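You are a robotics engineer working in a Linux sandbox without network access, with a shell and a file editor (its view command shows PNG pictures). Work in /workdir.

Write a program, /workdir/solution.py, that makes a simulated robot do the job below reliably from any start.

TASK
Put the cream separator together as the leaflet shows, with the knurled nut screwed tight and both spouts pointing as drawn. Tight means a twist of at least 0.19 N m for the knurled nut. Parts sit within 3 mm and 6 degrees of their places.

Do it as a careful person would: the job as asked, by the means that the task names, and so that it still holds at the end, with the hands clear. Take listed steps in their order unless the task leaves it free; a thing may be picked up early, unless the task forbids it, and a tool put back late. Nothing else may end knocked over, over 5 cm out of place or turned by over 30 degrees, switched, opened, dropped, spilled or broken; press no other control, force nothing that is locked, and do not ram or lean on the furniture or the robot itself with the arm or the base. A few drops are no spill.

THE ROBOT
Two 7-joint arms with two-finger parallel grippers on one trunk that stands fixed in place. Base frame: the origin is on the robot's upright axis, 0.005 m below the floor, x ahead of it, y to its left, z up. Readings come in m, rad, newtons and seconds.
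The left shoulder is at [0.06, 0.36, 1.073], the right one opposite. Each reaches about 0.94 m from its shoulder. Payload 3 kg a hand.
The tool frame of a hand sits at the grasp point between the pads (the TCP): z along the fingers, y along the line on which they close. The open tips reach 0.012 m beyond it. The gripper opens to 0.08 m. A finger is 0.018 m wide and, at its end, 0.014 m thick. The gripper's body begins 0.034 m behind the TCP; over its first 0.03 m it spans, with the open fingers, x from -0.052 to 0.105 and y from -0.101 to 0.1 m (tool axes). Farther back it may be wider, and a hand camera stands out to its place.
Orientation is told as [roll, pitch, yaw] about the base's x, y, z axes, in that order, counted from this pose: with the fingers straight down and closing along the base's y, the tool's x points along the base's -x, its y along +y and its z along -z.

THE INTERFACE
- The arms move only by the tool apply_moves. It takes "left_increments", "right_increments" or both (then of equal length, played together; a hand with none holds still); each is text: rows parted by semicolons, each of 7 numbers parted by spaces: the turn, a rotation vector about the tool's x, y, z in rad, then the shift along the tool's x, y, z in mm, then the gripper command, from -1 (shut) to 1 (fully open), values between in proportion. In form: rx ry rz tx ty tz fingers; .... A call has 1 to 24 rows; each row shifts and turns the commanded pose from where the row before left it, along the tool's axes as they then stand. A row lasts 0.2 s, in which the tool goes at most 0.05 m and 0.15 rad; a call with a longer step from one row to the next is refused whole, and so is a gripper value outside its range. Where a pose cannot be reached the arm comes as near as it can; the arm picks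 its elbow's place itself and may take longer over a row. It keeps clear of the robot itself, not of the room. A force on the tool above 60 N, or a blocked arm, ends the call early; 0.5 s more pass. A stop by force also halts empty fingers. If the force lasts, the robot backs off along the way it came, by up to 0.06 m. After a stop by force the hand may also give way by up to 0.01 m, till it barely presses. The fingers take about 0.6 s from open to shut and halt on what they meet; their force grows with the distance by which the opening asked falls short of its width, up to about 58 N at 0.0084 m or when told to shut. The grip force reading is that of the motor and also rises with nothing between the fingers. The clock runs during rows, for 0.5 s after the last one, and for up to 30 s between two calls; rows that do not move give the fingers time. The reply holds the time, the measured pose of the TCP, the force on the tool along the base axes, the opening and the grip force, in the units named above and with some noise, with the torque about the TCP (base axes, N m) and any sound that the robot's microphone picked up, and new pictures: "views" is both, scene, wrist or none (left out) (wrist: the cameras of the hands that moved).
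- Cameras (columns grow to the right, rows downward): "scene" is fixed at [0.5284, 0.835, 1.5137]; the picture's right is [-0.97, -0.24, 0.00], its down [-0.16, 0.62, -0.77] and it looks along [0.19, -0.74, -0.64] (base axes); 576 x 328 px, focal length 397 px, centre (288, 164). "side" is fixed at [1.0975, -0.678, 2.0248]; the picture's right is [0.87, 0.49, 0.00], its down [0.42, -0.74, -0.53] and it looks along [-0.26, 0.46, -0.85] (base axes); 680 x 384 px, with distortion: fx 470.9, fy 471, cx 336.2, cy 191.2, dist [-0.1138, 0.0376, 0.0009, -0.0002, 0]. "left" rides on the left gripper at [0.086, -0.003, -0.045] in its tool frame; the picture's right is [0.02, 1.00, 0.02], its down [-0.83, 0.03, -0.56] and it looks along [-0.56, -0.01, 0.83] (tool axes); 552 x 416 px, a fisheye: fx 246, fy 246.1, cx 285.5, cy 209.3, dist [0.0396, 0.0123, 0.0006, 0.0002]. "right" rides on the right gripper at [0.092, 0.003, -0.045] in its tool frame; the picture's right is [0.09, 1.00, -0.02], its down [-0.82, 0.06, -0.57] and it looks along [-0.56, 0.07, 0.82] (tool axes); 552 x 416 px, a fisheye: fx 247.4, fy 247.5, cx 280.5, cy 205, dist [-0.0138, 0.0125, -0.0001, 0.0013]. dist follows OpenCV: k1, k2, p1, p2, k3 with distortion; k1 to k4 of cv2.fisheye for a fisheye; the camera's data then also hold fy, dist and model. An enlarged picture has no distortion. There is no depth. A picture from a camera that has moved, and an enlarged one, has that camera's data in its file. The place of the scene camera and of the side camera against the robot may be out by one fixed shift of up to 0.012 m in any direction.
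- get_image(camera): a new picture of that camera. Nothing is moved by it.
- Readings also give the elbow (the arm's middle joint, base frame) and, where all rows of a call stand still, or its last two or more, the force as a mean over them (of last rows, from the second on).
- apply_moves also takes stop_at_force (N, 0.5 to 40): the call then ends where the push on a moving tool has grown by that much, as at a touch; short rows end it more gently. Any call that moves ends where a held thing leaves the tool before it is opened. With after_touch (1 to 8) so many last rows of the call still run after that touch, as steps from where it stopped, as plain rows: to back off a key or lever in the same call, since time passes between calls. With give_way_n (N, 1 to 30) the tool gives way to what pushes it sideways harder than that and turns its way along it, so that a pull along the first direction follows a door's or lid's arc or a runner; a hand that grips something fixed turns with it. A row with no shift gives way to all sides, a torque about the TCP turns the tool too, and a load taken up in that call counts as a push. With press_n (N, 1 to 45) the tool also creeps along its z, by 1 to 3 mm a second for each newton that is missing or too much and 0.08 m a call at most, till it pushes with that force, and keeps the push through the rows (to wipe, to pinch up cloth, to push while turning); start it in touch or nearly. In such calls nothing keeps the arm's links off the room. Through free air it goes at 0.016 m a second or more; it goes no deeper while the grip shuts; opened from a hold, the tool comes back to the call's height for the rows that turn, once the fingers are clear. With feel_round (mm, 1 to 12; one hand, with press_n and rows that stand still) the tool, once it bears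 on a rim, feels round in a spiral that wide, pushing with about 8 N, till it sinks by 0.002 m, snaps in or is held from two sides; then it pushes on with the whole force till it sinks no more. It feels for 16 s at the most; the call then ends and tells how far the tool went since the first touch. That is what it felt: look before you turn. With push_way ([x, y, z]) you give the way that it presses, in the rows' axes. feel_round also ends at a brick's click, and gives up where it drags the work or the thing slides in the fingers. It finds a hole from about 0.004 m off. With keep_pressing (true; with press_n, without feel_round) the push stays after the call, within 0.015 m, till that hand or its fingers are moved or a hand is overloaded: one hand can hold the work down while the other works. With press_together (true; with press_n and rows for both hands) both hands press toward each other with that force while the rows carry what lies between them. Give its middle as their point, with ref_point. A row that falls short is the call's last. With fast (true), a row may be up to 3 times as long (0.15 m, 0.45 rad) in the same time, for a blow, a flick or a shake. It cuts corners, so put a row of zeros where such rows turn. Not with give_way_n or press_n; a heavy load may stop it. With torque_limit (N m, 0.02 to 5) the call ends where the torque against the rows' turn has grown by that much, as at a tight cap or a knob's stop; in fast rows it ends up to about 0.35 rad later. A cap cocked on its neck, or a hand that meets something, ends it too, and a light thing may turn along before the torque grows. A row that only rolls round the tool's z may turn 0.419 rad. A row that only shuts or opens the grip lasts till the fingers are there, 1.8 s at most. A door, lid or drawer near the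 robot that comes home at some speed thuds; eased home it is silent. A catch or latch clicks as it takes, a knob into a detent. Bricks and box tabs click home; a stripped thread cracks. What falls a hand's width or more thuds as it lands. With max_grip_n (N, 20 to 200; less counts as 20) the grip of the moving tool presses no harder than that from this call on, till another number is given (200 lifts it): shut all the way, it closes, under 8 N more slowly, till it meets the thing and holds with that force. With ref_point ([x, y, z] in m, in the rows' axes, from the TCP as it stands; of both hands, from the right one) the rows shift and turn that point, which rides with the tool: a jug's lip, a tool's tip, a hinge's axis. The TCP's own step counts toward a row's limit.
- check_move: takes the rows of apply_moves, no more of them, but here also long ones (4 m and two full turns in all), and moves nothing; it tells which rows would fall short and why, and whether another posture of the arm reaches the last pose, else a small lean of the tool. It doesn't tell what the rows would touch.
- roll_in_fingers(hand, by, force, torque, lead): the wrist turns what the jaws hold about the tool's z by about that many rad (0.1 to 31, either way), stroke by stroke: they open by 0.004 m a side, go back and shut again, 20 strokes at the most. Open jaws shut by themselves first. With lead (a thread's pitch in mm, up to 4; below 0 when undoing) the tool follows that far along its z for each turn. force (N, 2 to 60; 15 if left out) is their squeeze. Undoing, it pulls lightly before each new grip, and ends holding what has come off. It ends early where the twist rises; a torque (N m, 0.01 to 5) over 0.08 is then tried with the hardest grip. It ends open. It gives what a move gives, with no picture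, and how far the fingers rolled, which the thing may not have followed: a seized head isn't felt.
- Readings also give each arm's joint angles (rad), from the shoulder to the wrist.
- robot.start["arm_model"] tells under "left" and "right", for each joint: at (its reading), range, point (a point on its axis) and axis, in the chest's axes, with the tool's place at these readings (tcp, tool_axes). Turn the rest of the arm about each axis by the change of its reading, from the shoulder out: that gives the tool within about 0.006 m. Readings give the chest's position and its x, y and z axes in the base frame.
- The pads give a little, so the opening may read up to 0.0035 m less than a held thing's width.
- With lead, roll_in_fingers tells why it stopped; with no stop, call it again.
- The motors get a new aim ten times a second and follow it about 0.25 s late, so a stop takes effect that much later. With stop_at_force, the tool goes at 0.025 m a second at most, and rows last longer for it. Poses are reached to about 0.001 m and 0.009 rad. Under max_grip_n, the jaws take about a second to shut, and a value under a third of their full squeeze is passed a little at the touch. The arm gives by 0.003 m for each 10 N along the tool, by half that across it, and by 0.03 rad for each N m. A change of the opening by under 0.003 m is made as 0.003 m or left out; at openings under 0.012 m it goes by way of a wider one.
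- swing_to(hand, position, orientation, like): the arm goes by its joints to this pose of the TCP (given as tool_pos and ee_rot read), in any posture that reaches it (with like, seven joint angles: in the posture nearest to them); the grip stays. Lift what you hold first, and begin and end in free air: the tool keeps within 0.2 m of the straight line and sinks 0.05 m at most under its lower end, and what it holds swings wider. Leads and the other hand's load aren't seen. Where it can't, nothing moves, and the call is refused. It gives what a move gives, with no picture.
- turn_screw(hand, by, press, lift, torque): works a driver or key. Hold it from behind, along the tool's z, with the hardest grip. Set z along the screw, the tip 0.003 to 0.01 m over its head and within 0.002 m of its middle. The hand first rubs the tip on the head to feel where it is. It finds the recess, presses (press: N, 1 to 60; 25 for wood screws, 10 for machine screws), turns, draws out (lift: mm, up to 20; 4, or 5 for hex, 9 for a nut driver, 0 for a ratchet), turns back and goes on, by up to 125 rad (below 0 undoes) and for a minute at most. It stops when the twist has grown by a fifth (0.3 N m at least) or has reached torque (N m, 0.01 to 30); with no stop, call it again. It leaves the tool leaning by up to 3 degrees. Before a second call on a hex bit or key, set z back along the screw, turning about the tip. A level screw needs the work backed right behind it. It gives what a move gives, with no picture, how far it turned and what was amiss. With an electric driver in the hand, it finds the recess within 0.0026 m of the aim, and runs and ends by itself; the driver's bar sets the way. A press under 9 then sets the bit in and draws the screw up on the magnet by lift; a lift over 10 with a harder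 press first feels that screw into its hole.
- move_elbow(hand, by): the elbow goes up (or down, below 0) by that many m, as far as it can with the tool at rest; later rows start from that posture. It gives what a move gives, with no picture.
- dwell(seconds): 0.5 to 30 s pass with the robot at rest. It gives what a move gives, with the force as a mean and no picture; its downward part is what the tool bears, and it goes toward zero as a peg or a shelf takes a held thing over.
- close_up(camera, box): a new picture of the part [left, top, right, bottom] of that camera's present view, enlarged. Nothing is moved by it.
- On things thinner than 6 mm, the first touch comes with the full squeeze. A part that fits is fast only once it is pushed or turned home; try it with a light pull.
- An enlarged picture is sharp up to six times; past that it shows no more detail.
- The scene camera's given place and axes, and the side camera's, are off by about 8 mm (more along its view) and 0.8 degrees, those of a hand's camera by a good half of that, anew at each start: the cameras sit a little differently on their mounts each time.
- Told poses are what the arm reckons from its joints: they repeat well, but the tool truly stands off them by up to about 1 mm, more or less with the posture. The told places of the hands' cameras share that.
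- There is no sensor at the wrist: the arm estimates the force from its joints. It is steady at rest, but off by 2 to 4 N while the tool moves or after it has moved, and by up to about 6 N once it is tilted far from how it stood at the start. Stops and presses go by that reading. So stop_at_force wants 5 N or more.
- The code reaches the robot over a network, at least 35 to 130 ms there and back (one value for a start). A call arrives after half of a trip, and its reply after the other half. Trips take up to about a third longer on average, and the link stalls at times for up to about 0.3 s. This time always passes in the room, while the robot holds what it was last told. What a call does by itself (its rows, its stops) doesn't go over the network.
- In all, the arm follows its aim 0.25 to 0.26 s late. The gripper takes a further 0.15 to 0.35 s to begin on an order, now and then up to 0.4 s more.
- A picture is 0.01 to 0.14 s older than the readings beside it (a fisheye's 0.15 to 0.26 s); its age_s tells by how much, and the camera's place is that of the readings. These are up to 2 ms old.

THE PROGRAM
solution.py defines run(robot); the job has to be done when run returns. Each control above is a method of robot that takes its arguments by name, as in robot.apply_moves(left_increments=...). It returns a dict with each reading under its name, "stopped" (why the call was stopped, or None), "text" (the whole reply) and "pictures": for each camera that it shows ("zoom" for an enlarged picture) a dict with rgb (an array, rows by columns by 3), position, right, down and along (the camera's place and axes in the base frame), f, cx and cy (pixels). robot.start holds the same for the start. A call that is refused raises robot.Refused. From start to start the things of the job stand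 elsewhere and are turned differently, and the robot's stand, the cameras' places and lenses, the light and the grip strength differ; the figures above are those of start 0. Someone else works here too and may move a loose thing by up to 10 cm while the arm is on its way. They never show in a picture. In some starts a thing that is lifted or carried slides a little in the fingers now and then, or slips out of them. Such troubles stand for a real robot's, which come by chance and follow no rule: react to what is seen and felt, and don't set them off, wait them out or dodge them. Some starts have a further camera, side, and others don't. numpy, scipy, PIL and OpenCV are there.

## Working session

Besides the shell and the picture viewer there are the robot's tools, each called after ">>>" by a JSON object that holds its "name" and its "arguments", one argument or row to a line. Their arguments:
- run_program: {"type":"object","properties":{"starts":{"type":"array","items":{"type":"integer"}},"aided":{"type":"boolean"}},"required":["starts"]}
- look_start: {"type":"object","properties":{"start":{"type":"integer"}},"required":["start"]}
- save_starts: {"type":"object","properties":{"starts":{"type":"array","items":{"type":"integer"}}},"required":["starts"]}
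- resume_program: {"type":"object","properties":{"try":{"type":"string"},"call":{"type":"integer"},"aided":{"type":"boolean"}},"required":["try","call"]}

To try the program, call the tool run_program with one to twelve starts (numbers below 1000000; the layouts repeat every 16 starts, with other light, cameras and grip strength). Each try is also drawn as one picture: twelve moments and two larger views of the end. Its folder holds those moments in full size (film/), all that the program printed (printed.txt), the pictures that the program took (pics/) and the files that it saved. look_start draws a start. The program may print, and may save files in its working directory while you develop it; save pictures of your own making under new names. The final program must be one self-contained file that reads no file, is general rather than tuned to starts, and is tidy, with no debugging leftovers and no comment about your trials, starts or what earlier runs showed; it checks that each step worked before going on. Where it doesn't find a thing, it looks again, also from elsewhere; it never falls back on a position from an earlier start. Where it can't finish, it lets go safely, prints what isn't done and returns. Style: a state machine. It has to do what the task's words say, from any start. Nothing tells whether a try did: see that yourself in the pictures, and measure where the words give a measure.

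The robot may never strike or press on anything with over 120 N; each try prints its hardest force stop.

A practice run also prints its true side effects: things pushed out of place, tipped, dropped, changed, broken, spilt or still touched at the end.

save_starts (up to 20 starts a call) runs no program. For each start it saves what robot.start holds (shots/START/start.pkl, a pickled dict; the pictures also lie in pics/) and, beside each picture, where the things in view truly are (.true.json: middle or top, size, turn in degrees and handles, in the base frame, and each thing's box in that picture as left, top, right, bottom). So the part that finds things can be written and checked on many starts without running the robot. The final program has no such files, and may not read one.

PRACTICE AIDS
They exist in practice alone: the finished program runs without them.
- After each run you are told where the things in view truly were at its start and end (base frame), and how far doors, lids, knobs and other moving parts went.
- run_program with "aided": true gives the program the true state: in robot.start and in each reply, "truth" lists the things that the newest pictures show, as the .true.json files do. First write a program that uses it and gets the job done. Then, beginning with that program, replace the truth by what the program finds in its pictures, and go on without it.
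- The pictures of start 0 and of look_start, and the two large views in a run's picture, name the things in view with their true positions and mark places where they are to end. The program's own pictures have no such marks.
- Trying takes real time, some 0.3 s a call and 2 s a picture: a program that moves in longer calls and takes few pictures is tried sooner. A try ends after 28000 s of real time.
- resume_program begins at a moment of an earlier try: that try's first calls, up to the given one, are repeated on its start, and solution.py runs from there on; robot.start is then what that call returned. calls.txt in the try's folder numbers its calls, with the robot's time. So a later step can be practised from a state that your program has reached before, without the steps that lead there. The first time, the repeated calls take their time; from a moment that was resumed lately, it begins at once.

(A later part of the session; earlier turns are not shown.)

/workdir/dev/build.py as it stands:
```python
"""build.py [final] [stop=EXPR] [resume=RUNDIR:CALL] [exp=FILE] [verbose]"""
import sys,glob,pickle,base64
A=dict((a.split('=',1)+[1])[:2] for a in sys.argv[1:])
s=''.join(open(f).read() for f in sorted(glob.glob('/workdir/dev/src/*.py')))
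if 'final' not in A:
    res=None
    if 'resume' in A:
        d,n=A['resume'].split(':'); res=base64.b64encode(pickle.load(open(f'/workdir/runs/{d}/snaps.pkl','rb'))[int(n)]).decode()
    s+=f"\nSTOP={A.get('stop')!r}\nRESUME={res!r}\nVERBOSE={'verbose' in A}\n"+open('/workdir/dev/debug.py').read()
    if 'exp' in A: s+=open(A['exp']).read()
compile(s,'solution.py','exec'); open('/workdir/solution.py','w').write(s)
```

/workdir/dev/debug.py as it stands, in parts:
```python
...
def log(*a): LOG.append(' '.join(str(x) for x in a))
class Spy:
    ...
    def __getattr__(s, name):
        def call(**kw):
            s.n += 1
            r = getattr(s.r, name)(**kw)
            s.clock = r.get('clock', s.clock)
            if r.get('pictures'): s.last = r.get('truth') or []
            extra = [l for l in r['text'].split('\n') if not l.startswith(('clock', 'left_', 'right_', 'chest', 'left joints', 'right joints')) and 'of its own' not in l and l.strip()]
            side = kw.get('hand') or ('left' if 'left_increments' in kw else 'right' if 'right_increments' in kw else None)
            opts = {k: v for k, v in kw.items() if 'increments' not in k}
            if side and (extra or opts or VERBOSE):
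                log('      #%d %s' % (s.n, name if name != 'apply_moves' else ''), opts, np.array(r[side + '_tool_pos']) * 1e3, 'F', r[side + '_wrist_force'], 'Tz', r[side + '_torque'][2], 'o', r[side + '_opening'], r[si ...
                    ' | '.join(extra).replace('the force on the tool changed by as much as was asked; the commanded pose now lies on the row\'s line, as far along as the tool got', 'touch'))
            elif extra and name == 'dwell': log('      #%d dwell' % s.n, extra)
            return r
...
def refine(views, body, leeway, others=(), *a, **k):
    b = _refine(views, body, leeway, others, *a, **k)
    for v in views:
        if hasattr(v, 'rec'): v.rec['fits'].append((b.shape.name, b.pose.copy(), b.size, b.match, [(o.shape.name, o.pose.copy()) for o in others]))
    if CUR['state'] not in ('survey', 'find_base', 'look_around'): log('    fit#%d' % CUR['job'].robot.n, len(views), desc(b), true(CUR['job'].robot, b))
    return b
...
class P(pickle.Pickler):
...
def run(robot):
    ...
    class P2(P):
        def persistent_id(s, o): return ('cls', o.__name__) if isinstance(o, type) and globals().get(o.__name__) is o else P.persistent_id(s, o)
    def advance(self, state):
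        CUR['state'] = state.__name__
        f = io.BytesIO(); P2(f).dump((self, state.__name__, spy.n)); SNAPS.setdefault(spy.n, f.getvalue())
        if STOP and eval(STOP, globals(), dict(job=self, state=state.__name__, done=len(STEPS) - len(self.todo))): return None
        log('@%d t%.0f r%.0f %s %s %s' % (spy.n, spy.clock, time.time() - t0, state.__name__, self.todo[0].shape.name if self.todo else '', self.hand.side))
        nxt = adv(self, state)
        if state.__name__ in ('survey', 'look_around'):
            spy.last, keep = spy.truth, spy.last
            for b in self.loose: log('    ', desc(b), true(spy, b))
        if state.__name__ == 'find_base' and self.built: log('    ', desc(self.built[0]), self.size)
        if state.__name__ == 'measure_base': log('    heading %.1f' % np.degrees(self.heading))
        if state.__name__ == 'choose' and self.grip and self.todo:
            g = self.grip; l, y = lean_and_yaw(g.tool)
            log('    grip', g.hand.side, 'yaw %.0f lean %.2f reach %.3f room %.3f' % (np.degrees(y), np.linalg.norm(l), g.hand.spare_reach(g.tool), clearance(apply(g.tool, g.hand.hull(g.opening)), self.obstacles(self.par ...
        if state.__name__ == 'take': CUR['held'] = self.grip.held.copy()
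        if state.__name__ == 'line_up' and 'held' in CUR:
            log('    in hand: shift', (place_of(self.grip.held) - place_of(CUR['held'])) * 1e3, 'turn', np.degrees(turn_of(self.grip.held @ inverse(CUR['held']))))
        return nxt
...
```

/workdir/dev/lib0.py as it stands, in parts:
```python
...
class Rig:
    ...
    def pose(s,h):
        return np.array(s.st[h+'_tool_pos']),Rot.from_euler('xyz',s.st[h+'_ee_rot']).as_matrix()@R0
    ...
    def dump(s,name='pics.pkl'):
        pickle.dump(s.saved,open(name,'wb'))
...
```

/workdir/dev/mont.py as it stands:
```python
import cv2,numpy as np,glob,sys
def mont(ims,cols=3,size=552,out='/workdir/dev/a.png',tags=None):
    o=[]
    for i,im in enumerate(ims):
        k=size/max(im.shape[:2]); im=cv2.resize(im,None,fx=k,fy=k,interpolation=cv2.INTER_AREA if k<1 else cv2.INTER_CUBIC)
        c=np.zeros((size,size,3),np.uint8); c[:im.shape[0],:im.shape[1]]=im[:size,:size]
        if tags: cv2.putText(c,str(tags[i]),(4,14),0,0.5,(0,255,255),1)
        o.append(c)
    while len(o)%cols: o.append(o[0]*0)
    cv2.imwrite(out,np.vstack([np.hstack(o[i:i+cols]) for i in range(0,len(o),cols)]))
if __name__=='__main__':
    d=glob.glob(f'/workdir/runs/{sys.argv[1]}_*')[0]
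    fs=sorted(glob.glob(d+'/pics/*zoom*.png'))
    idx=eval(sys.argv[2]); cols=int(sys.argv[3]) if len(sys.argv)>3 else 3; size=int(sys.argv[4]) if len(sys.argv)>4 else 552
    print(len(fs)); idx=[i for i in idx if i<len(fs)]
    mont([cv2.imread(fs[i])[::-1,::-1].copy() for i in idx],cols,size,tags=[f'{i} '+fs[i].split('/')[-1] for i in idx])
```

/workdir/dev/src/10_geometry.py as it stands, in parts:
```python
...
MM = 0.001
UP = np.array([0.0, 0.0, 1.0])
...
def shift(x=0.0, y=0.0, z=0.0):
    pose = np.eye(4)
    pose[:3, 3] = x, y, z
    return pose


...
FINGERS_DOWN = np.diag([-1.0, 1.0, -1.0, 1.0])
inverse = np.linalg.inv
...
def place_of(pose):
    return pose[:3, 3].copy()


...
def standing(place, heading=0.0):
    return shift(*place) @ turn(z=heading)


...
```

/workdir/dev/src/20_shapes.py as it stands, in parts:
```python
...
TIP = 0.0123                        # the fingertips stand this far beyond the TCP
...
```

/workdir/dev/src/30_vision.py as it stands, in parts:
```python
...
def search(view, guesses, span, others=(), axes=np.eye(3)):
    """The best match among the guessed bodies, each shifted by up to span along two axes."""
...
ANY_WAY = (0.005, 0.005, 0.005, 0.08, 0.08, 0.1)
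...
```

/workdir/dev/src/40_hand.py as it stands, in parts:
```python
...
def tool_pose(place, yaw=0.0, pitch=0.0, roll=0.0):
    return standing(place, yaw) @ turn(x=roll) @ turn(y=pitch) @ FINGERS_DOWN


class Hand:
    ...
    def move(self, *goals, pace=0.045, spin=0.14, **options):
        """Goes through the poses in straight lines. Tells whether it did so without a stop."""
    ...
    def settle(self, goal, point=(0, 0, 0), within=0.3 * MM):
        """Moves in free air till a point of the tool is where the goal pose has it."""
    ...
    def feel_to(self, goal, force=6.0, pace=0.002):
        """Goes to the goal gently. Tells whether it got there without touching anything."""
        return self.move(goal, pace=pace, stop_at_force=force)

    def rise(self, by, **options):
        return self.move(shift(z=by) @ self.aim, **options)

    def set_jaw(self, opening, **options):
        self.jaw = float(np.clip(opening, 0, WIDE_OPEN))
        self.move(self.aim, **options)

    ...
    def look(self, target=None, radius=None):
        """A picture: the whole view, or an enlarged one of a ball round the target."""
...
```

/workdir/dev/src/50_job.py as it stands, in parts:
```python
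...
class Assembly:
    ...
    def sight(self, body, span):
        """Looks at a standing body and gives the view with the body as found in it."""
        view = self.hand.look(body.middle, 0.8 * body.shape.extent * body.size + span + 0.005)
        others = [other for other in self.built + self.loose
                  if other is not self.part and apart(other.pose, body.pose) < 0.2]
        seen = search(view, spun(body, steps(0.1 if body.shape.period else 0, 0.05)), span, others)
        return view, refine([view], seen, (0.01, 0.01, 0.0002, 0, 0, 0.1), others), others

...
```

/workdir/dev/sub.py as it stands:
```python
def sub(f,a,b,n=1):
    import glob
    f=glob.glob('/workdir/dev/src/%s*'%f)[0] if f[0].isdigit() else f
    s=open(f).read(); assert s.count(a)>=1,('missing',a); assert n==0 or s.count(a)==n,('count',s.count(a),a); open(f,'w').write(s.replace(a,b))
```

```bash
cd /workdir/dev && cat ../runs/011_start0/log.txt; python3 mont.py 011 "range(-6,0)" 3 460
```

```text
      #109  {'max_grip_n': 200} [ 676.3 -288.9  793.8] F [1.7, -0.7, 1.9] Tz -0.01 o 0.0747 0.0 
      #110  {} [ 676.5 -288.8  784. ] F [0.6, -1.2, 0.9] Tz -0.05 o 0.0747 0.0 
      #111  {} [ 677.5 -289.6  784.6] F [0.2, -0.8, 0.8] Tz 0.14 o 0.0747 0.0 
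      #112  {} [ 678.6 -289.2  784.2] F [-1.2, -0.9, 0.0] Tz 0.14 o 0.0747 0.1 
      #113  {} [ 678.6 -290.4  784.7] F [-0.4, -0.1, 0.4] Tz 0.3 o 0.0747 0.0 
      #114  {'stop_at_force': 8} [ 678.6 -290.1  774.6] F [0.8, -1.2, 0.1] Tz 0.22 o 0.0747 0.0 
      #115  {} [ 678.6 -290.1  774.6] F [0.9, -1.3, 0.3] Tz 0.22 o 0.0617 0.1 
   ring [0.678, -0.29, 0.766] [[0.671, -0.317, 0.764], [0.706, -0.295, 0.767], [0.682, -0.262, 0.764], [0.65, -0.288, 0.767]] 0.768 open 0.0617 0.0
      #118  {} [ 678.6 -290.1  774.6] F [0.8, -1.3, 0.4] Tz 0.22 o 0.0578 0.0 
   ring [0.678, -0.29, 0.766] [[0.696, -0.312, 0.764], [0.7, -0.271, 0.767], [0.663, -0.266, 0.764], [0.655, -0.307, 0.767]] 0.768 open 0.0578 0.1
      #121  {} [ 678.6 -290.1  774.6] F [0.9, -1.5, 0.4] Tz 0.21 o 0.0549 0.0 
   ring [0.678, -0.29, 0.766] [[0.697, -0.312, 0.767], [0.704, -0.277, 0.767], [0.663, -0.267, 0.764], [0.651, -0.301, 0.767]] 0.768 open 0.0549 0.0
      #124  {} [ 678.6 -290.1  774.6] F [1.0, -1.2, 0.5] Tz 0.22 o 0.0517 0.0 
   ring [0.678, -0.29, 0.766] [[0.697, -0.311, 0.767], [0.704, -0.277, 0.764], [0.657, -0.271, 0.767], [0.654, -0.306, 0.764]] 0.768 open 0.0517 0.2
      #127  {} [ 678.  -290.   794.5] F [1.2, -1.0, 0.1] Tz 0.08 o 0.0517 0.1 
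   ring [0.678, -0.29, 0.783] [[0.658, -0.311, 0.782], [0.705, -0.303, 0.784], [0.7, -0.272, 0.784], [0.652, -0.276, 0.784]] 0.787 open 0.0517 0.2
      #130  {} [ 678.3 -290.7  834.5] F [1.4, -0.5, 0.1] Tz 0.08 o 0.0517 0.2 
   ring [0.678, -0.291, 0.823] [[0.658, -0.311, 0.822], [0.706, -0.303, 0.824], [0.7, -0.272, 0.824], [0.652, -0.276, 0.824]] 0.827 open 0.0517 0.0
7
```

View /workdir/dev/a.png

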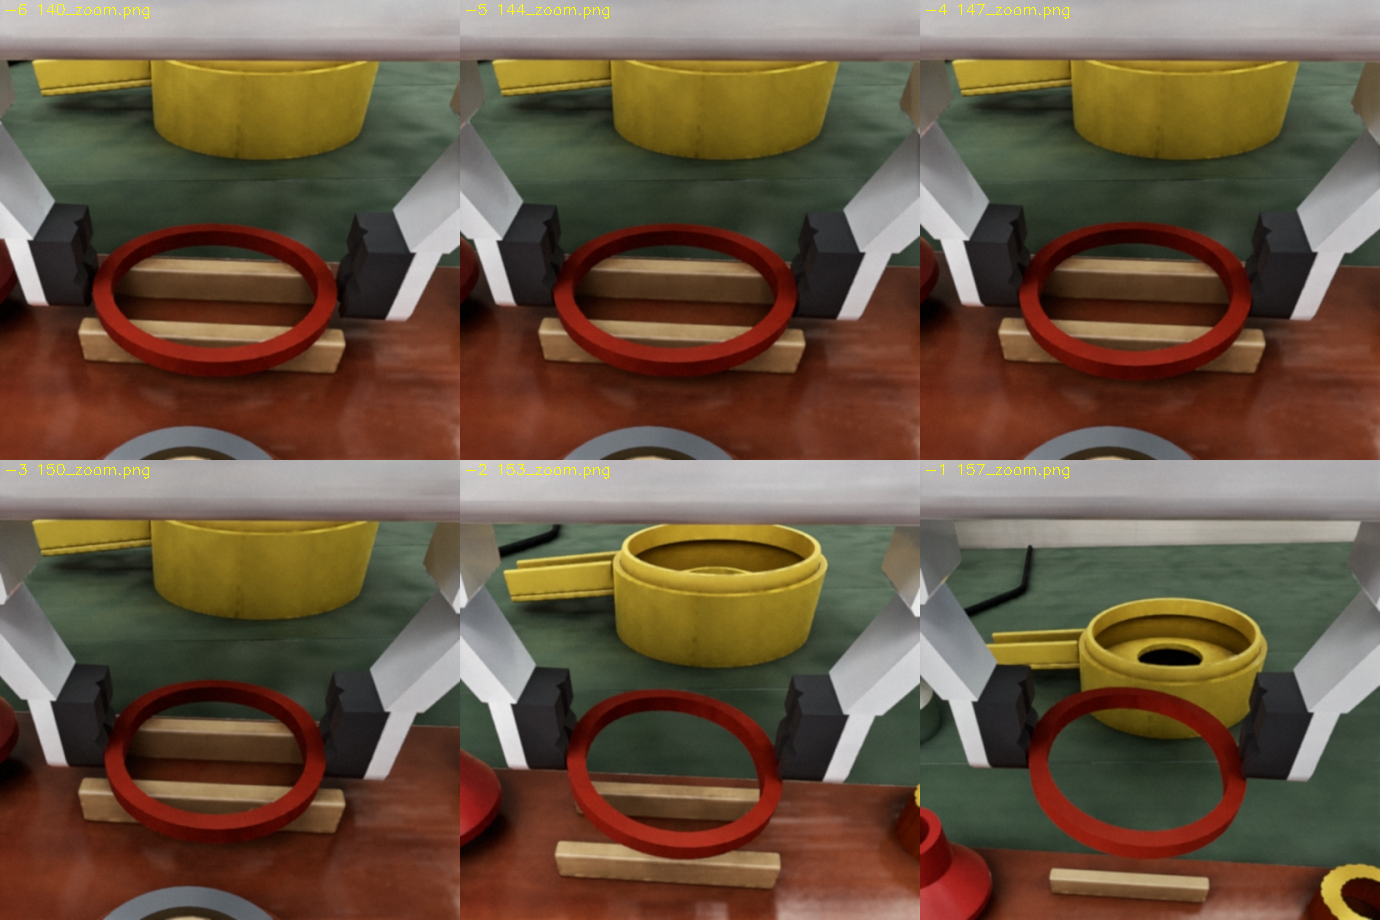

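```bash
cd /workdir/dev && cat > x1.py <<'EOF'
def experiment(job, spy):
    hand, part, grip = job.hand, job.part, job.grip
    def tr():
        for t in spy.last:
            if t['name']=='rubber ring': log('   ring', t['centre'], 'top', t['top_z'], 'tcp', place_of(hand.pose)*1e3, 'open', hand.opening)
    hand.set_jaw(0.075, max_grip_n=200)
    for sq,dz in ((10,2),(10,2),(15,2),(15,2),(20,2),(20,2),(26,2),(26,2),(15,0),(20,0),(15,5)):
        log('--- squeeze',sq,'depth',dz)
        tool = tool_pose(place_of(part.pose)+UP*(TIP-dz*MM), np.radians(-6))
        hand.jaw=0.075
        hand.move(shift(z=0.02)@tool)
        hand.settle(shift(z=0.01)@tool)
        hand.settle(tool); p0=place_of(hand.pose)
        hand.set_jaw(0.0585-sq*MM)
        hand.rise(0.04,pace=0.01)
        hand.look(part.middle+UP*0.04,0.045); tr()
        hand.settle(shift(z=0.013)@tool); p1=place_of(hand.pose)
        hand.set_jaw(0.08)
        hand.rise(0.03)
        view, seen, others = job.sight(part, 0.01)
        log('   landed off by', (place_of(seen.pose)-place_of(part.pose)-(p1-p0))[:2]*1e3)
        part.pose=seen.pose
EOF
python3 build.py resume=010_start0:108 exp=x1.py
```

```text
(no output)
```

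>>> {"name": "resume_program", "arguments": {
  "try": "010_start0",
  "call": 108,
  "aided": true
}}

```text
start 0: the program ran to its end; ended at 347 s after 205 calls; force stops 1, the hardest at 60 N; side effects: sep disc3 on the floor; picture: runs/012_start0/film.png
truly, at the start (base frame, m): bowl bottom middle [0.596, 0.047, 0.782], turned -91.0 degrees; rubber ring middle [0.678, -0.29, 0.766]; cone disc middle [0.615, -0.208, 0.772], turned -163.0 degrees; cone disc middle [0.607, -0.282, 0.772], turned -16.0 degrees; cone disc middle [0.599, -0.357, 0.772], turned -140.0 degrees; cone disc middle [0.591, -0.431, 0.772], turned -45.0 degrees; top disc middle [0.686, -0.216, 0.778], turned -99.0 degrees; bowl hood middle [0.84, -0.152, 0.77], turned -92.0 degrees; milk spout middle [0.634, 0.315, 0.771], turned -94.0 degrees; cream spout middle [0.887, -0.294, 0.763], turned 75.0 degrees; float chamber middle [0.856, 0.061, 0.768], turned -142.0 degrees; float middle [0.578, 0.174, 0.76], turned -109.0 degrees; milk tank middle [0.849, 0.412, 0.784], turned -86.0 degrees; tap plug middle [0.648, -0.453, 0.796], turned -130.0 degrees; knurled nut middle [0.677, -0.378, 0.761], turned 103.0 degrees; drying board middle [0.639, -0.323, 0.763], turned -96.0 degrees
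truly, at the end (base frame, m): bowl bottom middle [0.725, -0.003, 0.854], turned -93.0 degrees; rubber ring middle [0.68, -0.333, 0.762]; cone disc middle [0.623, -0.228, 0.772], turned -156.0 degrees; cone disc middle [0.615, -0.302, 0.772], turned -15.0 degrees; cone disc middle [0.453, -0.353, 0.013], turned -27.0 degrees; cone disc middle [0.603, -0.45, 0.772], turned -40.0 degrees; top disc middle [0.802, -0.189, 0.762], turned -169.0 degrees; bowl hood middle [0.84, -0.152, 0.77], turned -92.0 degrees; milk spout middle [0.634, 0.315, 0.771], turned -94.0 degrees; cream spout middle [0.887, -0.294, 0.763], turned 75.0 degrees; float chamber middle [0.856, 0.061, 0.768], turned -142.0 degrees; float middle [0.578, 0.174, 0.76], turned -109.0 degrees; milk tank middle [0.849, 0.412, 0.784], turned -86.0 degrees; tap plug middle [0.838, -0.553, 0.754], turned -157.0 degrees; knurled nut middle [0.627, -0.4, 0.761], turned 105.0 degrees; drying board middle [0.648, -0.342, 0.763], turned -96.0 degrees
done 1, real 333 s
```

```bash
cd /workdir/dev && grep -v "fit#" ../runs/012_start0/log.txt; python3 mont.py 012 "range(-22,0,2)" 4 345
```

```text
      #109  {'max_grip_n': 200} [ 676.2 -289.   798.3] F [0.8, 1.1, 1.0] Tz 0.18 o 0.0747 0.0 
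--- squeeze 10 depth 2
   ring [0.677, -0.29, 0.803] top 0.819 tcp [ 677.5 -290.1  813.6] open 0.0488
   landed off by [-10.5 -11.2]
--- squeeze 10 depth 2
      #130  {} [ 666.6 -301.4  775.7] F [1.2, -0.1, 2.5] Tz 0.27 o 0.0747 0.2 stops so far: 1, the hardest at 60 N | stopped in row 1 (right hand): the force on the tool passed its limit at 60 N (the readings are from after the stop); the commanded pose is now the measured one
      #131  {} [ 667.6 -301.4  775.9] F [1.2, -1.1, 4.1] Tz 0.11 o 0.0747 0.1 stops so far: 1, the hardest at 60 N
      #132  {} [ 668.8 -300.8  775.8] F [0.2, -1.2, 7.3] Tz 0.12 o 0.0747 0.1 stops so far: 1, the hardest at 60 N
      #133  {} [ 668.8 -300.9  775.6] F [0.4, -0.2, 9.2] Tz 0.06 o 0.0747 0.2 stops so far: 1, the hardest at 60 N
      #134  {} [ 669.2 -301.   775.7] F [0.9, 2.1, 9.1] Tz 0.08 o 0.0488 0.0 stops so far: 1, the hardest at 60 N
      #135  {} [ 667.6 -301.3  811.1] F [1.0, -0.7, -0.7] Tz 0.08 o 0.0488 0.1 stops so far: 1, the hardest at 60 N
      #136 dwell ['stops so far: 1, the hardest at 60 N']
   ring [0.671, -0.305, 0.796] top 0.803 tcp [ 667.6 -301.3  810.9] open 0.0488
      #138  {} [ 667.7 -301.2  784.9] F [0.6, -1.6, 0.7] Tz -0.06 o 0.0488 0.0 stops so far: 1, the hardest at 60 N
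      #139  {} [ 668.5 -301.1  785.7] F [0.1, -1.7, 0.3] Tz 0.18 o 0.0488 0.1 stops so far: 1, the hardest at 60 N
      #140  {} [ 667.7 -301.1  786.9] F [0.6, -1.3, 0.9] Tz 0.07 o 0.0488 0.0 stops so far: 1, the hardest at 60 N
      #141  {} [ 667.6 -301.2  786.8] F [0.3, -1.2, 0.8] Tz 0.07 o 0.0488 0.1 stops so far: 1, the hardest at 60 N
      #142  {} [ 668.8 -301.1  786.8] F [0.1, -1.5, 1.5] Tz 0.12 o 0.0798 0.1 stops so far: 1, the hardest at 60 N
      #143  {} [ 668.4 -301.6  815.7] F [0.8, -1.4, 0.4] Tz 0.08 o 0.0798 0.1 stops so far: 1, the hardest at 60 N
      #144 dwell ['stops so far: 1, the hardest at 60 N']
   landed off by [-6.5  6.9]
--- squeeze 15 depth 2
      #146  {} [ 661.2 -294.9  793.7] F [-0.4, -1.2, -0.7] Tz 0.24 o 0.0747 0.2 stops so far: 1, the hardest at 60 N
      #147  {} [ 660.3 -295.2  783.4] F [0.2, -0.8, 0.1] Tz 0.13 o 0.0747 0.1 stops so far: 1, the hardest at 60 N
      #148  {} [ 660.7 -294.2  783.7] F [0.8, -1.2, 0.4] Tz 0.21 o 0.0747 0.0 stops so far: 1, the hardest at 60 N
      #149  {} [ 660.8 -294.3  783.8] F [0.9, -1.2, 0.4] Tz 0.21 o 0.0747 0.0 stops so far: 1, the hardest at 60 N
      #150  {} [ 660.8 -294.3  783.7] F [0.9, -1.2, 0.3] Tz 0.21 o 0.0747 0.1 stops so far: 1, the hardest at 60 N
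      #151  {} [ 660.  -295.2  773.8] F [-0.2, 0.2, 1.9] Tz 0.19 o 0.0747 0.0 stops so far: 1, the hardest at 60 N
      #152  {} [ 660.8 -294.7  773.7] F [-0.5, 0.1, 1.1] Tz 0.05 o 0.0747 0.1 stops so far: 1, the hardest at 60 N
      #153  {} [ 660.4 -293.7  773.7] F [-0.6, -0.3, 1.0] Tz -0.05 o 0.0747 0.0 stops so far: 1, the hardest at 60 N
      #154  {} [ 661.  -295.2  774.9] F [-0.8, -0.1, 0.2] Tz 0.06 o 0.0747 0.0 stops so far: 1, the hardest at 60 N
      #155  {} [ 661.  -295.1  773.5] F [0.0, 0.2, 1.1] Tz 0.26 o 0.0614 58.2 stops so far: 1, the hardest at 60 N
      #156  {} [ 660.7 -295.1  814.3] F [0.5, -0.8, -4.8] Tz -0.02 o 0.0614 57.9 stops so far: 1, the hardest at 60 N
      #157 dwell ['stops so far: 1, the hardest at 60 N']
   ring [0.659, -0.305, 0.8] top 0.817 tcp [ 660.7 -294.9  814.2] open 0.0614
      #159  {} [ 660.2 -294.6  786. ] F [1.4, -0.9, -2.0] Tz 0.23 o 0.0614 57.9 heard: thud, thud | stops so far: 1, the hardest at 60 N
      #160  {} [ 660.2 -294.8  787.1] F [1.0, -0.9, -2.2] Tz 0.07 o 0.0614 58.0 stops so far: 1, the hardest at 60 N
      #161  {} [ 660.2 -294.8  787. ] F [1.3, -0.7, -2.2] Tz 0.08 o 0.0614 58.7 stops so far: 1, the hardest at 60 N
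      #162  {} [ 661.2 -294.6  786.8] F [1.0, -1.0, -2.7] Tz 0.08 o 0.0614 58.2 stops so far: 1, the hardest at 60 N
      #163  {} [ 661.3 -294.8  788. ] F [1.1, -0.1, 0.2] Tz 0.19 o 0.08 0.0 stops so far: 1, the hardest at 60 N
      #164  {} [ 660.2 -294.3  817.5] F [1.9, -1.7, 0.3] Tz 0.13 o 0.08 0.1 stops so far: 1, the hardest at 60 N
      #165 dwell ['stops so far: 1, the hardest at 60 N']
   landed off by [2.7 4.2]
--- squeeze 15 depth 2
      #167  {} [ 663.8 -289.5  794.4] F [0.4, -1.2, 0.0] Tz 0.15 o 0.075 0.1 stops so far: 1, the hardest at 60 N
      #168  {} [ 664.  -289.4  784.6] F [-0.1, -0.8, 1.2] Tz 0.17 o 0.075 0.1 stops so far: 1, the hardest at 60 N
      #169  {} [ 663.  -289.6  784.4] F [0.5, 0.0, 0.4] Tz 0.16 o 0.075 0.1 stops so far: 1, the hardest at 60 N
      #170  {} [ 662.8 -289.6  783.6] F [-0.2, -0.1, 0.9] Tz 0.15 o 0.075 0.1 stops so far: 1, the hardest at 60 N
      #171  {} [ 663.9 -289.2  783.7] F [-0.1, -0.6, 0.7] Tz 0.16 o 0.075 0.0 stops so far: 1, the hardest at 60 N
      #172  {} [ 663.9 -289.8  774. ] F [0.2, -2.3, 3.4] Tz 0.38 o 0.0749 0.1 stops so far: 1, the hardest at 60 N
      #173  {} [ 663.7 -289.8  774. ] F [1.1, -1.5, 1.6] Tz 0.34 o 0.075 0.1 stops so far: 1, the hardest at 60 N
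      #174  {} [ 663.8 -289.8  774. ] F [1.5, -1.2, 1.3] Tz 0.33 o 0.075 0.1 stops so far: 1, the hardest at 60 N
      #175  {} [ 662.8 -290.   773.2] F [2.1, -0.8, 1.4] Tz 0.51 o 0.075 0.0 stops so far: 1, the hardest at 60 N
      #176  {} [ 662.8 -290.1  773.2] F [2.5, -1.4, 1.1] Tz 0.39 o 0.0614 57.7 stops so far: 1, the hardest at 60 N
      #177  {} [ 662.9 -288.9  813.5] F [0.8, -0.8, -5.4] Tz 0.09 o 0.0614 57.9 stops so far: 1, the hardest at 60 N
      #178 dwell ['stops so far: 1, the hardest at 60 N']
   ring [0.663, -0.299, 0.799] top 0.814 tcp [ 662.8 -288.9  813.4] open 0.0614
      #180  {} [ 662.7 -290.   786.3] F [1.7, -1.3, -2.8] Tz 0.06 o 0.0614 58.5 stops so far: 1, the hardest at 60 N
      #181  {} [ 663.7 -288.7  786.2] F [1.4, -1.8, -1.8] Tz 0.2 o 0.0614 58.0 stops so far: 1, the hardest at 60 N
      #182  {} [ 662.7 -290.3  786.9] F [1.1, -0.8, -2.8] Tz 0.1 o 0.0614 57.8 stops so far: 1, the hardest at 60 N
      #183  {} [ 663.8 -290.2  786.7] F [0.8, -0.3, -2.9] Tz -0.04 o 0.0614 58.3 stops so far: 1, the hardest at 60 N
      #184  {} [ 663.6 -289.7  787.5] F [1.7, -0.2, 1.0] Tz 0.17 o 0.08 0.0 stops so far: 1, the hardest at 60 N
      #185  {} [ 663.1 -289.6  817.2] F [0.8, -0.3, 0.1] Tz 0.12 o 0.08 0.1 stops so far: 1, the hardest at 60 N
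      #186 dwell ['stops so far: 1, the hardest at 60 N']
   landed off by [ 2.9 -0.2]
--- squeeze 20 depth 2
      #188  {} [ 667.1 -290.7  794.3] F [0.1, -2.0, 0.2] Tz 0.28 o 0.075 0.0 stops so far: 1, the hardest at 60 N
      #189  {} [ 666.9 -289.5  784.3] F [0.5, -0.9, 1.3] Tz 0.29 o 0.075 0.0 stops so far: 1, the hardest at 60 N
      #190  {} [ 668.  -290.6  784.1] F [0.2, -1.1, 1.5] Tz 0.19 o 0.075 0.0 stops so far: 1, the hardest at 60 N
      #191  {} [ 667.  -290.   784.2] F [1.4, -0.8, 1.3] Tz 0.31 o 0.075 0.0 stops so far: 1, the hardest at 60 N
      #192  {} [ 667.1 -290.3  784. ] F [1.1, -0.9, 0.8] Tz 0.28 o 0.075 0.0 stops so far: 1, the hardest at 60 N
      #193  {} [ 667.6 -289.9  773.9] F [1.0, -0.7, 0.5] Tz 0.25 o 0.075 0.1 stops so far: 1, the hardest at 60 N
      #194  {} [ 667.3 -290.2  773.6] F [1.2, -0.7, 0.2] Tz 0.29 o 0.075 0.0 stops so far: 1, the hardest at 60 N
      #195  {} [ 667.3 -290.2  773.6] F [1.3, -0.1, 0.4] Tz 0.17 o 0.0614 58.0 stops so far: 1, the hardest at 60 N
      #196  {} [ 667.8 -290.3  813.8] F [0.8, 0.7, -4.3] Tz 0.07 o 0.0614 58.2 stops so far: 1, the hardest at 60 N
      #197 dwell ['stops so far: 1, the hardest at 60 N']
   ring [0.664, -0.302, 0.798] top 0.813 tcp [ 667.8 -290.3  813.9] open 0.0614
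      #199  {} [ 667.  -290.2  786.3] F [0.2, -0.1, -2.5] Tz 0.1 o 0.0614 57.9 stops so far: 1, the hardest at 60 N
      #200  {} [ 666.9 -290.   786.1] F [0.4, 0.2, -3.3] Tz 0.13 o 0.0614 57.9 stops so far: 1, the hardest at 60 N
      #201  {} [ 667.6 -289.8  786.7] F [0.1, 0.0, -4.4] Tz -0.02 o 0.0614 58.0 stops so far: 1, the hardest at 60 N
      #202  {} [ 667.6 -289.8  786.7] F [0.1, -0.1, -4.3] Tz -0.03 o 0.0614 57.7 stops so far: 1, the hardest at 60 N
      #203  {} [ 667.3 -289.9  787.7] F [0.4, -0.6, -1.1] Tz 0.06 o 0.08 0.2 stops so far: 1, the hardest at 60 N
      #204  {} [ 666.9 -290.2  816.7] F [1.1, -2.2, 1.1] Tz 0.12 o 0.08 0.1 stops so far: 1, the hardest at 60 N
      #205 dwell ['stops so far: 1, the hardest at 60 N']
   landed off by [ 2.5 -1.3]
--- squeeze 20 depth 2
      #207  {} [ 669.8 -291.4  794.2] F [0.5, -0.2, 1.2] Tz 0.21 o 0.075 0.1 stops so far: 1, the hardest at 60 N
      #208  {} [ 670.1 -290.8  784.1] F [1.6, -1.0, 1.7] Tz 0.27 o 0.075 0.0 stops so far: 1, the hardest at 60 N
      #209  {} [ 670.1 -291.7  774.7] F [1.1, -0.9, 1.1] Tz 0.31 o 0.075 0.1 stops so far: 1, the hardest at 60 N
      #210  {} [ 669.7 -290.5  773.6] F [1.4, -1.9, 1.0] Tz 0.25 o 0.075 0.0 stops so far: 1, the hardest at 60 N
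      #211  {} [ 670.2 -291.8  774. ] F [1.4, -1.3, 0.7] Tz 0.22 o 0.075 0.0 stops so far: 1, the hardest at 60 N
      #212  {} [ 669.9 -290.7  773.6] F [1.5, -1.1, 0.2] Tz 0.31 o 0.075 0.0 stops so far: 1, the hardest at 60 N
      #213  {} [ 669.9 -290.7  773.7] F [1.8, -0.9, 0.4] Tz 0.15 o 0.0614 58.1 stops so far: 1, the hardest at 60 N
      #214  {} [ 670.4 -290.6  814.4] F [1.0, 0.4, -4.2] Tz 0.17 o 0.0614 58.0 stops so far: 1, the hardest at 60 N
      #215 dwell ['stops so far: 1, the hardest at 60 N']
   ring [0.685, -0.312, 0.808] top 0.821 tcp [ 670.4 -290.7  814.2] open 0.0612
      #217  {} [ 670.1 -290.9  786.2] F [2.5, -0.3, -1.5] Tz 0.25 o 0.0614 58.3 stops so far: 1, the hardest at 60 N
      #218  {} [ 670.3 -290.9  787. ] F [2.5, -0.3, -2.4] Tz 0.27 o 0.0614 58.1 stops so far: 1, the hardest at 60 N
      #219  {} [ 670.1 -290.7  788.1] F [1.1, 0.4, 0.1] Tz 0.12 o 0.08 0.1 stops so far: 1, the hardest at 60 N
      #220  {} [ 670.4 -290.1  817.2] F [2.2, -0.2, 0.4] Tz 0.04 o 0.08 0.0 stops so far: 1, the hardest at 60 N
      #221 dwell ['stops so far: 1, the hardest at 60 N']
   landed off by [ 2.5 -9.8]
--- squeeze 26 depth 2
      #223  {} [ 672.7 -300.4  795.1] F [0.6, -0.1, 1.6] Tz 0.05 o 0.075 0.1 stops so far: 1, the hardest at 60 N
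      #224  {} [ 673.2 -300.5  784.9] F [0.8, -0.9, 3.3] Tz 0.25 o 0.075 0.0 stops so far: 1, the hardest at 60 N
      #225  {} [ 673.1 -300.5  784.5] F [0.7, -0.9, 3.1] Tz 0.18 o 0.075 0.0 stops so far: 1, the hardest at 60 N
      #226  {} [ 673.2 -301.6  783.3] F [0.7, -0.4, 2.8] Tz 0.07 o 0.075 0.0 stops so far: 1, the hardest at 60 N
      #227  {} [ 672.  -300.9  783.7] F [1.3, -1.3, 2.7] Tz 0.21 o 0.075 0.0 stops so far: 1, the hardest at 60 N
      #228  {} [ 672.9 -301.   775.8] F [0.1, -2.0, 5.1] Tz 0.02 o 0.0749 0.2 stops so far: 1, the hardest at 60 N
      #229  {} [ 673.2 -300.9  775.8] F [-1.4, -1.9, 7.5] Tz 0.19 o 0.0749 0.1 stops so far: 1, the hardest at 60 N
      #230  {} [ 673.2 -301.   775.6] F [-1.6, -2.0, 10.6] Tz 0.19 o 0.0749 0.0 stops so far: 1, the hardest at 60 N
      #231  {} [ 673.3 -301.   775.4] F [-2.4, -2.0, 13.2] Tz 0.23 o 0.0749 0.0 stops so far: 1, the hardest at 60 N
      #232  {} [ 674.3 -302.3  775.7] F [1.7, -2.0, 12.3] Tz 0.21 o 0.0331 4.8 stops so far: 1, the hardest at 60 N
      #233  {} [ 672.6 -301.   809.3] F [1.2, 0.3, -0.1] Tz 0.26 o 0.0325 0.1 stops so far: 1, the hardest at 60 N
      #234 dwell ['stops so far: 1, the hardest at 60 N']
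   ring [0.683, -0.311, 0.762] top 0.769 tcp [ 672.6 -300.9  809. ] open 0.0325
      #236  {} [ 671.8 -301.   783. ] F [2.1, -2.1, 1.8] Tz 0.18 o 0.0325 0.0 stops so far: 1, the hardest at 60 N
      #237  {} [ 673.1 -300.9  785.3] F [0.8, -1.4, 0.3] Tz 0.14 o 0.0325 0.0 stops so far: 1, the hardest at 60 N
      #238  {} [ 673.2 -300.7  786.4] F [0.7, -1.2, 0.1] Tz 0.07 o 0.0325 0.1 stops so far: 1, the hardest at 60 N
      #239  {} [ 672.1 -301.2  786.6] F [1.0, -1.1, 0.2] Tz 0.14 o 0.0325 0.0 stops so far: 1, the hardest at 60 N
      #240  {} [ 672.2 -301.3  786.7] F [1.1, -1.0, 0.2] Tz 0.14 o 0.08 0.1 stops so far: 1, the hardest at 60 N
      #241  {} [ 672.4 -301.   817.4] F [1.8, -1.0, 0.1] Tz 0.23 o 0.08 0.1 stops so far: 1, the hardest at 60 N
      #242 dwell ['stops so far: 1, the hardest at 60 N']
   landed off by [ 3.6 -5.1]
--- squeeze 26 depth 2
      #244  {} [ 675.1 -306.4  794. ] F [-0.1, 0.1, 1.4] Tz 0.19 o 0.075 0.1 stops so far: 1, the hardest at 60 N
      #245  {} [ 675.4 -306.1  783.9] F [1.3, -0.7, 1.6] Tz 0.24 o 0.075 0.1 stops so far: 1, the hardest at 60 N
      #246  {} [ 675.6 -307.   775.8] F [-1.1, 0.3, 5.8] Tz 0.29 o 0.075 0.1 stops so far: 1, the hardest at 60 N
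      #247  {} [ 675.7 -306.8  775.8] F [-2.1, -2.1, 9.5] Tz 0.3 o 0.0747 0.1 stops so far: 1, the hardest at 60 N
      #248  {} [ 675.5 -306.5  775.7] F [-0.3, -1.9, 10.4] Tz 0.24 o 0.0749 0.1 stops so far: 1, the hardest at 60 N
      #249  {} [ 675.4 -306.2  775.5] F [-1.1, -2.2, 11.6] Tz 0.27 o 0.0747 0.1 stops so far: 1, the hardest at 60 N
      #250  {} [ 675.6 -305.6  775.8] F [0.5, -0.4, 11.0] Tz 0.26 o 0.032 0.0 stops so far: 1, the hardest at 60 N
      #251  {} [ 674.5 -305.5  810.6] F [0.7, -1.0, 0.2] Tz 0.11 o 0.032 0.1 stops so far: 1, the hardest at 60 N
      #252 dwell ['stops so far: 1, the hardest at 60 N']
   ring [0.682, -0.318, 0.762] top 0.769 tcp [ 674.6 -305.5  810.5] open 0.032
      #254  {} [ 675.  -306.1  783. ] F [1.5, 0.8, 0.7] Tz 0.09 o 0.032 0.1 stops so far: 1, the hardest at 60 N
      #255  {} [ 674.9 -306.1  785.7] F [1.2, 0.8, -0.9] Tz 0.08 o 0.032 0.1 stops so far: 1, the hardest at 60 N
      #256  {} [ 675.  -306.3  786.8] F [1.4, 0.3, -0.8] Tz 0.29 o 0.032 0.1 stops so far: 1, the hardest at 60 N
      #257  {} [ 675.  -306.3  786.7] F [1.2, 0.3, -0.9] Tz 0.28 o 0.032 0.1 stops so far: 1, the hardest at 60 N
      #258  {} [ 675.  -306.2  786.7] F [1.4, 0.3, -0.8] Tz 0.29 o 0.0798 0.1 stops so far: 1, the hardest at 60 N
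      #259  {} [ 675.2 -306.5  816.2] F [1.3, -1.4, 0.0] Tz 0.11 o 0.0798 0.1 stops so far: 1, the hardest at 60 N
      #260 dwell ['stops so far: 1, the hardest at 60 N']
   landed off by [ 0.2 -7. ]
--- squeeze 15 depth 0
      #262  {} [ 675.1 -312.7  795.8] F [0.3, -0.7, -0.1] Tz 0.29 o 0.0747 0.0 stops so far: 1, the hardest at 60 N
      #263  {} [ 675.4 -313.1  785.8] F [0.6, -1.8, 1.2] Tz 0.09 o 0.0747 0.0 stops so far: 1, the hardest at 60 N
      #264  {} [ 675.4 -313.3  786. ] F [0.5, -1.7, 1.2] Tz 0.09 o 0.0747 0.1 stops so far: 1, the hardest at 60 N
      #265  {} [ 675.  -313.4  776.1] F [1.3, -1.7, 1.4] Tz 0.19 o 0.0747 0.1 stops so far: 1, the hardest at 60 N
      #266  {} [ 675.  -313.4  776.1] F [1.0, -1.2, 1.3] Tz 0.08 o 0.0438 0.1 stops so far: 1, the hardest at 60 N
      #267  {} [ 674.3 -313.2  815.4] F [1.8, -0.8, -0.9] Tz 0.11 o 0.0438 0.1 stops so far: 1, the hardest at 60 N
      #268 dwell ['stops so far: 1, the hardest at 60 N']
   ring [0.682, -0.319, 0.762] top 0.769 tcp [ 674.6 -313.2  815.6] open 0.0438
      #270  {} [ 674.8 -312.7  789.3] F [1.8, -1.4, 1.6] Tz 0.33 o 0.0438 0.1 stops so far: 1, the hardest at 60 N
      #271  {} [ 675.  -313.9  789.1] F [1.2, -0.5, 1.8] Tz 0.39 o 0.0438 0.1 stops so far: 1, the hardest at 60 N
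      #272  {} [ 675.  -313.8  789.1] F [1.3, -0.6, 1.8] Tz 0.39 o 0.0438 0.1 stops so far: 1, the hardest at 60 N
      #273  {} [ 675.5 -313.2  788.4] F [1.3, -0.7, 1.2] Tz 0.17 o 0.0438 0.0 stops so far: 1, the hardest at 60 N
      #274  {} [ 675.6 -313.4  789.1] F [1.6, -0.6, 1.0] Tz 0.27 o 0.0798 0.0 stops so far: 1, the hardest at 60 N
      #275  {} [ 674.9 -313.1  818.6] F [-0.2, -1.1, -0.4] Tz 0.28 o 0.0798 0.0 stops so far: 1, the hardest at 60 N
      #276 dwell ['stops so far: 1, the hardest at 60 N']
   landed off by [-0.2 -2. ]
--- squeeze 20 depth 0
      #278  {} [ 675.4 -315.3  795.5] F [-0.3, -1.7, 1.0] Tz 0.22 o 0.0747 0.1 stops so far: 1, the hardest at 60 N
      #279  {} [ 675.7 -315.2  785.6] F [0.7, -2.1, 2.0] Tz 0.17 o 0.0747 0.1 stops so far: 1, the hardest at 60 N
      #280  {} [ 676.  -315.3  775.8] F [0.6, -1.6, 1.2] Tz 0.23 o 0.0747 0.1 stops so far: 1, the hardest at 60 N
      #281  {} [ 675.9 -315.3  775.7] F [1.0, -1.7, 1.0] Tz 0.21 o 0.0747 0.1 stops so far: 1, the hardest at 60 N
      #282  {} [ 675.2 -315.2  775.8] F [0.9, -0.7, -0.4] Tz 0.07 o 0.0747 0.1 stops so far: 1, the hardest at 60 N
      #283  {} [ 675.2 -315.   775.8] F [1.1, -0.7, -0.3] Tz 0.07 o 0.0387 0.1 stops so far: 1, the hardest at 60 N
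      #284  {} [ 675.  -314.6  816. ] F [1.2, 0.2, -0.4] Tz 0.21 o 0.0387 0.0 stops so far: 1, the hardest at 60 N
      #285 dwell ['stops so far: 1, the hardest at 60 N']
   ring [0.682, -0.321, 0.762] top 0.769 tcp [ 675.1 -314.7  815.8] open 0.0387
      #287  {} [ 675.8 -314.9  789.1] F [1.4, 0.1, 1.9] Tz 0.11 o 0.0387 0.2 stops so far: 1, the hardest at 60 N
      #288  {} [ 675.6 -315.   789.1] F [1.6, 0.2, 1.6] Tz 0.12 o 0.0387 0.1 stops so far: 1, the hardest at 60 N
      #289  {} [ 675.6 -314.9  789.2] F [1.0, 0.9, 1.2] Tz 0.11 o 0.08 0.0 stops so far: 1, the hardest at 60 N
      #290  {} [ 674.6 -315.7  818.6] F [1.7, -1.0, 0.0] Tz 0.09 o 0.08 0.2 stops so far: 1, the hardest at 60 N
      #291 dwell ['stops so far: 1, the hardest at 60 N']
   landed off by [-0.9 -3.4]
--- squeeze 15 depth 5
      #293  {} [ 674.  -318.7  790.4] F [1.5, 0.0, 1.5] Tz 0.21 o 0.075 0.0 stops so far: 1, the hardest at 60 N
      #294  {} [ 674.4 -318.8  780.5] F [0.9, -0.9, 2.0] Tz 0.24 o 0.075 0.1 stops so far: 1, the hardest at 60 N
      #295  {} [ 674.3 -318.6  780.7] F [0.9, -0.9, 1.8] Tz 0.24 o 0.075 0.0 stops so far: 1, the hardest at 60 N
      #296  {} [ 675.2 -317.3  780.6] F [0.6, -2.0, 2.0] Tz 0.22 o 0.075 0.0 stops so far: 1, the hardest at 60 N
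      #297  {} [ 675.4 -318.6  781.6] F [0.5, -1.3, 1.4] Tz 0.23 o 0.075 0.1 stops so far: 1, the hardest at 60 N
      #298  {} [ 675.3 -318.5  775.4] F [1.1, -1.1, 9.0] Tz 0.21 o 0.075 0.4 stops so far: 1, the hardest at 60 N
      #299  {} [ 675.5 -318.4  775.5] F [-2.6, -2.5, 15.9] Tz 0.41 o 0.0749 0.0 stops so far: 1, the hardest at 60 N
      #300  {} [ 675.7 -318.5  775.1] F [-5.5, -3.5, 23.7] Tz 0.54 o 0.0747 0.1 stops so far: 1, the hardest at 60 N
      #301  {} [ 675.6 -318.4  775. ] F [-6.2, -3.4, 28.4] Tz 0.45 o 0.0747 0.0 stops so far: 1, the hardest at 60 N
      #302  {} [ 678.1 -316.2  775.8] F [0.2, -0.2, 26.3] Tz 0.24 o 0.0439 0.5 stops so far: 1, the hardest at 60 N
      #303  {} [ 673.3 -318.1  801.5] F [1.8, -0.3, -0.1] Tz 0.21 o 0.0438 0.1 stops so far: 1, the hardest at 60 N
      #304 dwell ['stops so far: 1, the hardest at 60 N']
   ring [0.679, -0.333, 0.762] top 0.769 tcp [ 673.4 -318.1  801.4] open 0.0438
      #306  {} [ 673.7 -318.2  776.6] F [-1.2, -0.8, 6.0] Tz 0.2 o 0.0438 0.1 stops so far: 1, the hardest at 60 N
      #307  {} [ 675.2 -318.2  779.7] F [2.2, -0.1, -0.7] Tz 0.02 o 0.0438 0.1 stops so far: 1, the hardest at 60 N
      #308  {} [ 674.1 -318.4  782.4] F [1.2, -1.0, -0.2] Tz 0.13 o 0.0438 0.2 stops so far: 1, the hardest at 60 N
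      #309  {} [ 675.4 -318.4  784. ] F [1.2, -1.8, -0.1] Tz 0.14 o 0.0438 0.2 stops so far: 1, the hardest at 60 N
      #310  {} [ 675.  -318.2  783.8] F [0.8, -1.7, 0.3] Tz 0.01 o 0.0798 0.1 stops so far: 1, the hardest at 60 N
      #311  {} [ 675.1 -318.   814.1] F [1.4, -1.1, 0.4] Tz 0.07 o 0.0798 0.0 stops so far: 1, the hardest at 60 N
      #312 dwell ['stops so far: 1, the hardest at 60 N']
   landed off by [-2.3 -9.5]
23
```

View /workdir/dev/a.png

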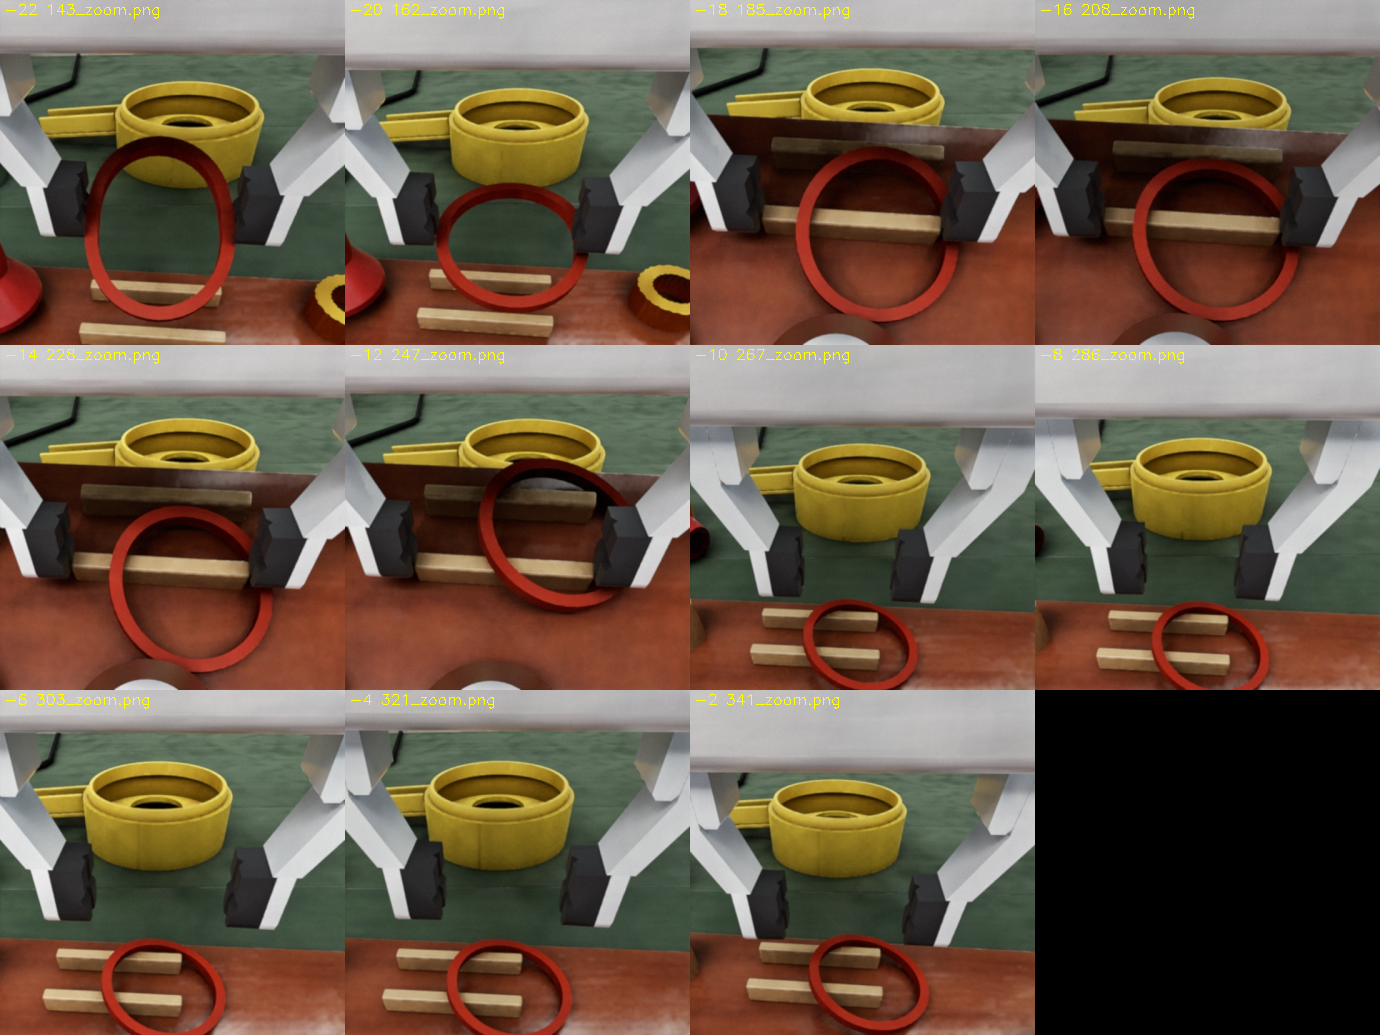

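```bash
cd /workdir/dev && python3 - <<'EOF'
from sub import sub
sub('/workdir/dev/debug.py', "and 'of its own' not in l and l.strip()]", "and 'of its own' not in l and 'stops so far' not in l and l.strip()]")
EOF
cat > x1.py <<'EOF'
def experiment(job, spy):
    hand, part, grip = job.hand, job.part, job.grip
    def tr():
        for t in spy.last:
            if t['name']=='rubber ring': log('   ring', t['centre'], 'top', t['top_z'], 'tcp', place_of(hand.pose)*1e3, 'open', hand.opening)
    centre = standing(place_of(part.pose), np.radians(-6))
    tool = centre @ shift(y=-0.0272, z=TIP-0.001) @ FINGERS_DOWN
    hand.jaw=0.016
    hand.move(shift(z=0.02)@tool, max_grip_n=200)
    hand.settle(shift(z=0.01)@tool)
    assert hand.feel_to(tool, 8)
    hand.set_jaw(0, max_grip_n=25)
    held = inverse(hand.pose)@part.pose
    hand.look(part.middle,0.045); tr()
    hand.rise(0.04,pace=0.01)
    def inhand(held):
        part.pose=hand.pose@held
        v=hand.look(part.middle,0.045); tr()
        seen = refine([v], search(v,[part],0.008,axes=v.eye[:3,:3]), ANY_WAY)
        return inverse(v.tool)@seen.pose
    held=inhand(held)
    hand.rise(0.15)
    goal=standing(place_of(job.built[1].pose),0.0)
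    hand.move(goal@shift(z=0.095)@inverse(held))
    held=inhand(held)
    log('call',spy.n); grip.held=held
    f = __import__('io').BytesIO(); CUR['dump'](job,'lower')
EOF
python3 - <<'EOF'
from sub import sub
sub('/workdir/dev/debug.py', """    def advance(self, state):
        CUR['state'] = state.__name__
        f = io.BytesIO(); P2(f).dump((self, state.__name__, spy.n)); SNAPS.setdefault(spy.n, f.getvalue())
""", """    def dump(self, name):
        f = io.BytesIO(); P2(f).dump((self, name, spy.n)); SNAPS.setdefault(spy.n, f.getvalue())
    CUR['dump'] = dump
    def advance(self, state):
        CUR['state'] = state.__name__
        dump(self, state.__name__)
""")
EOF
python3 build.py resume=010_start0:108 exp=x1.py
```

```text
(no output)
```

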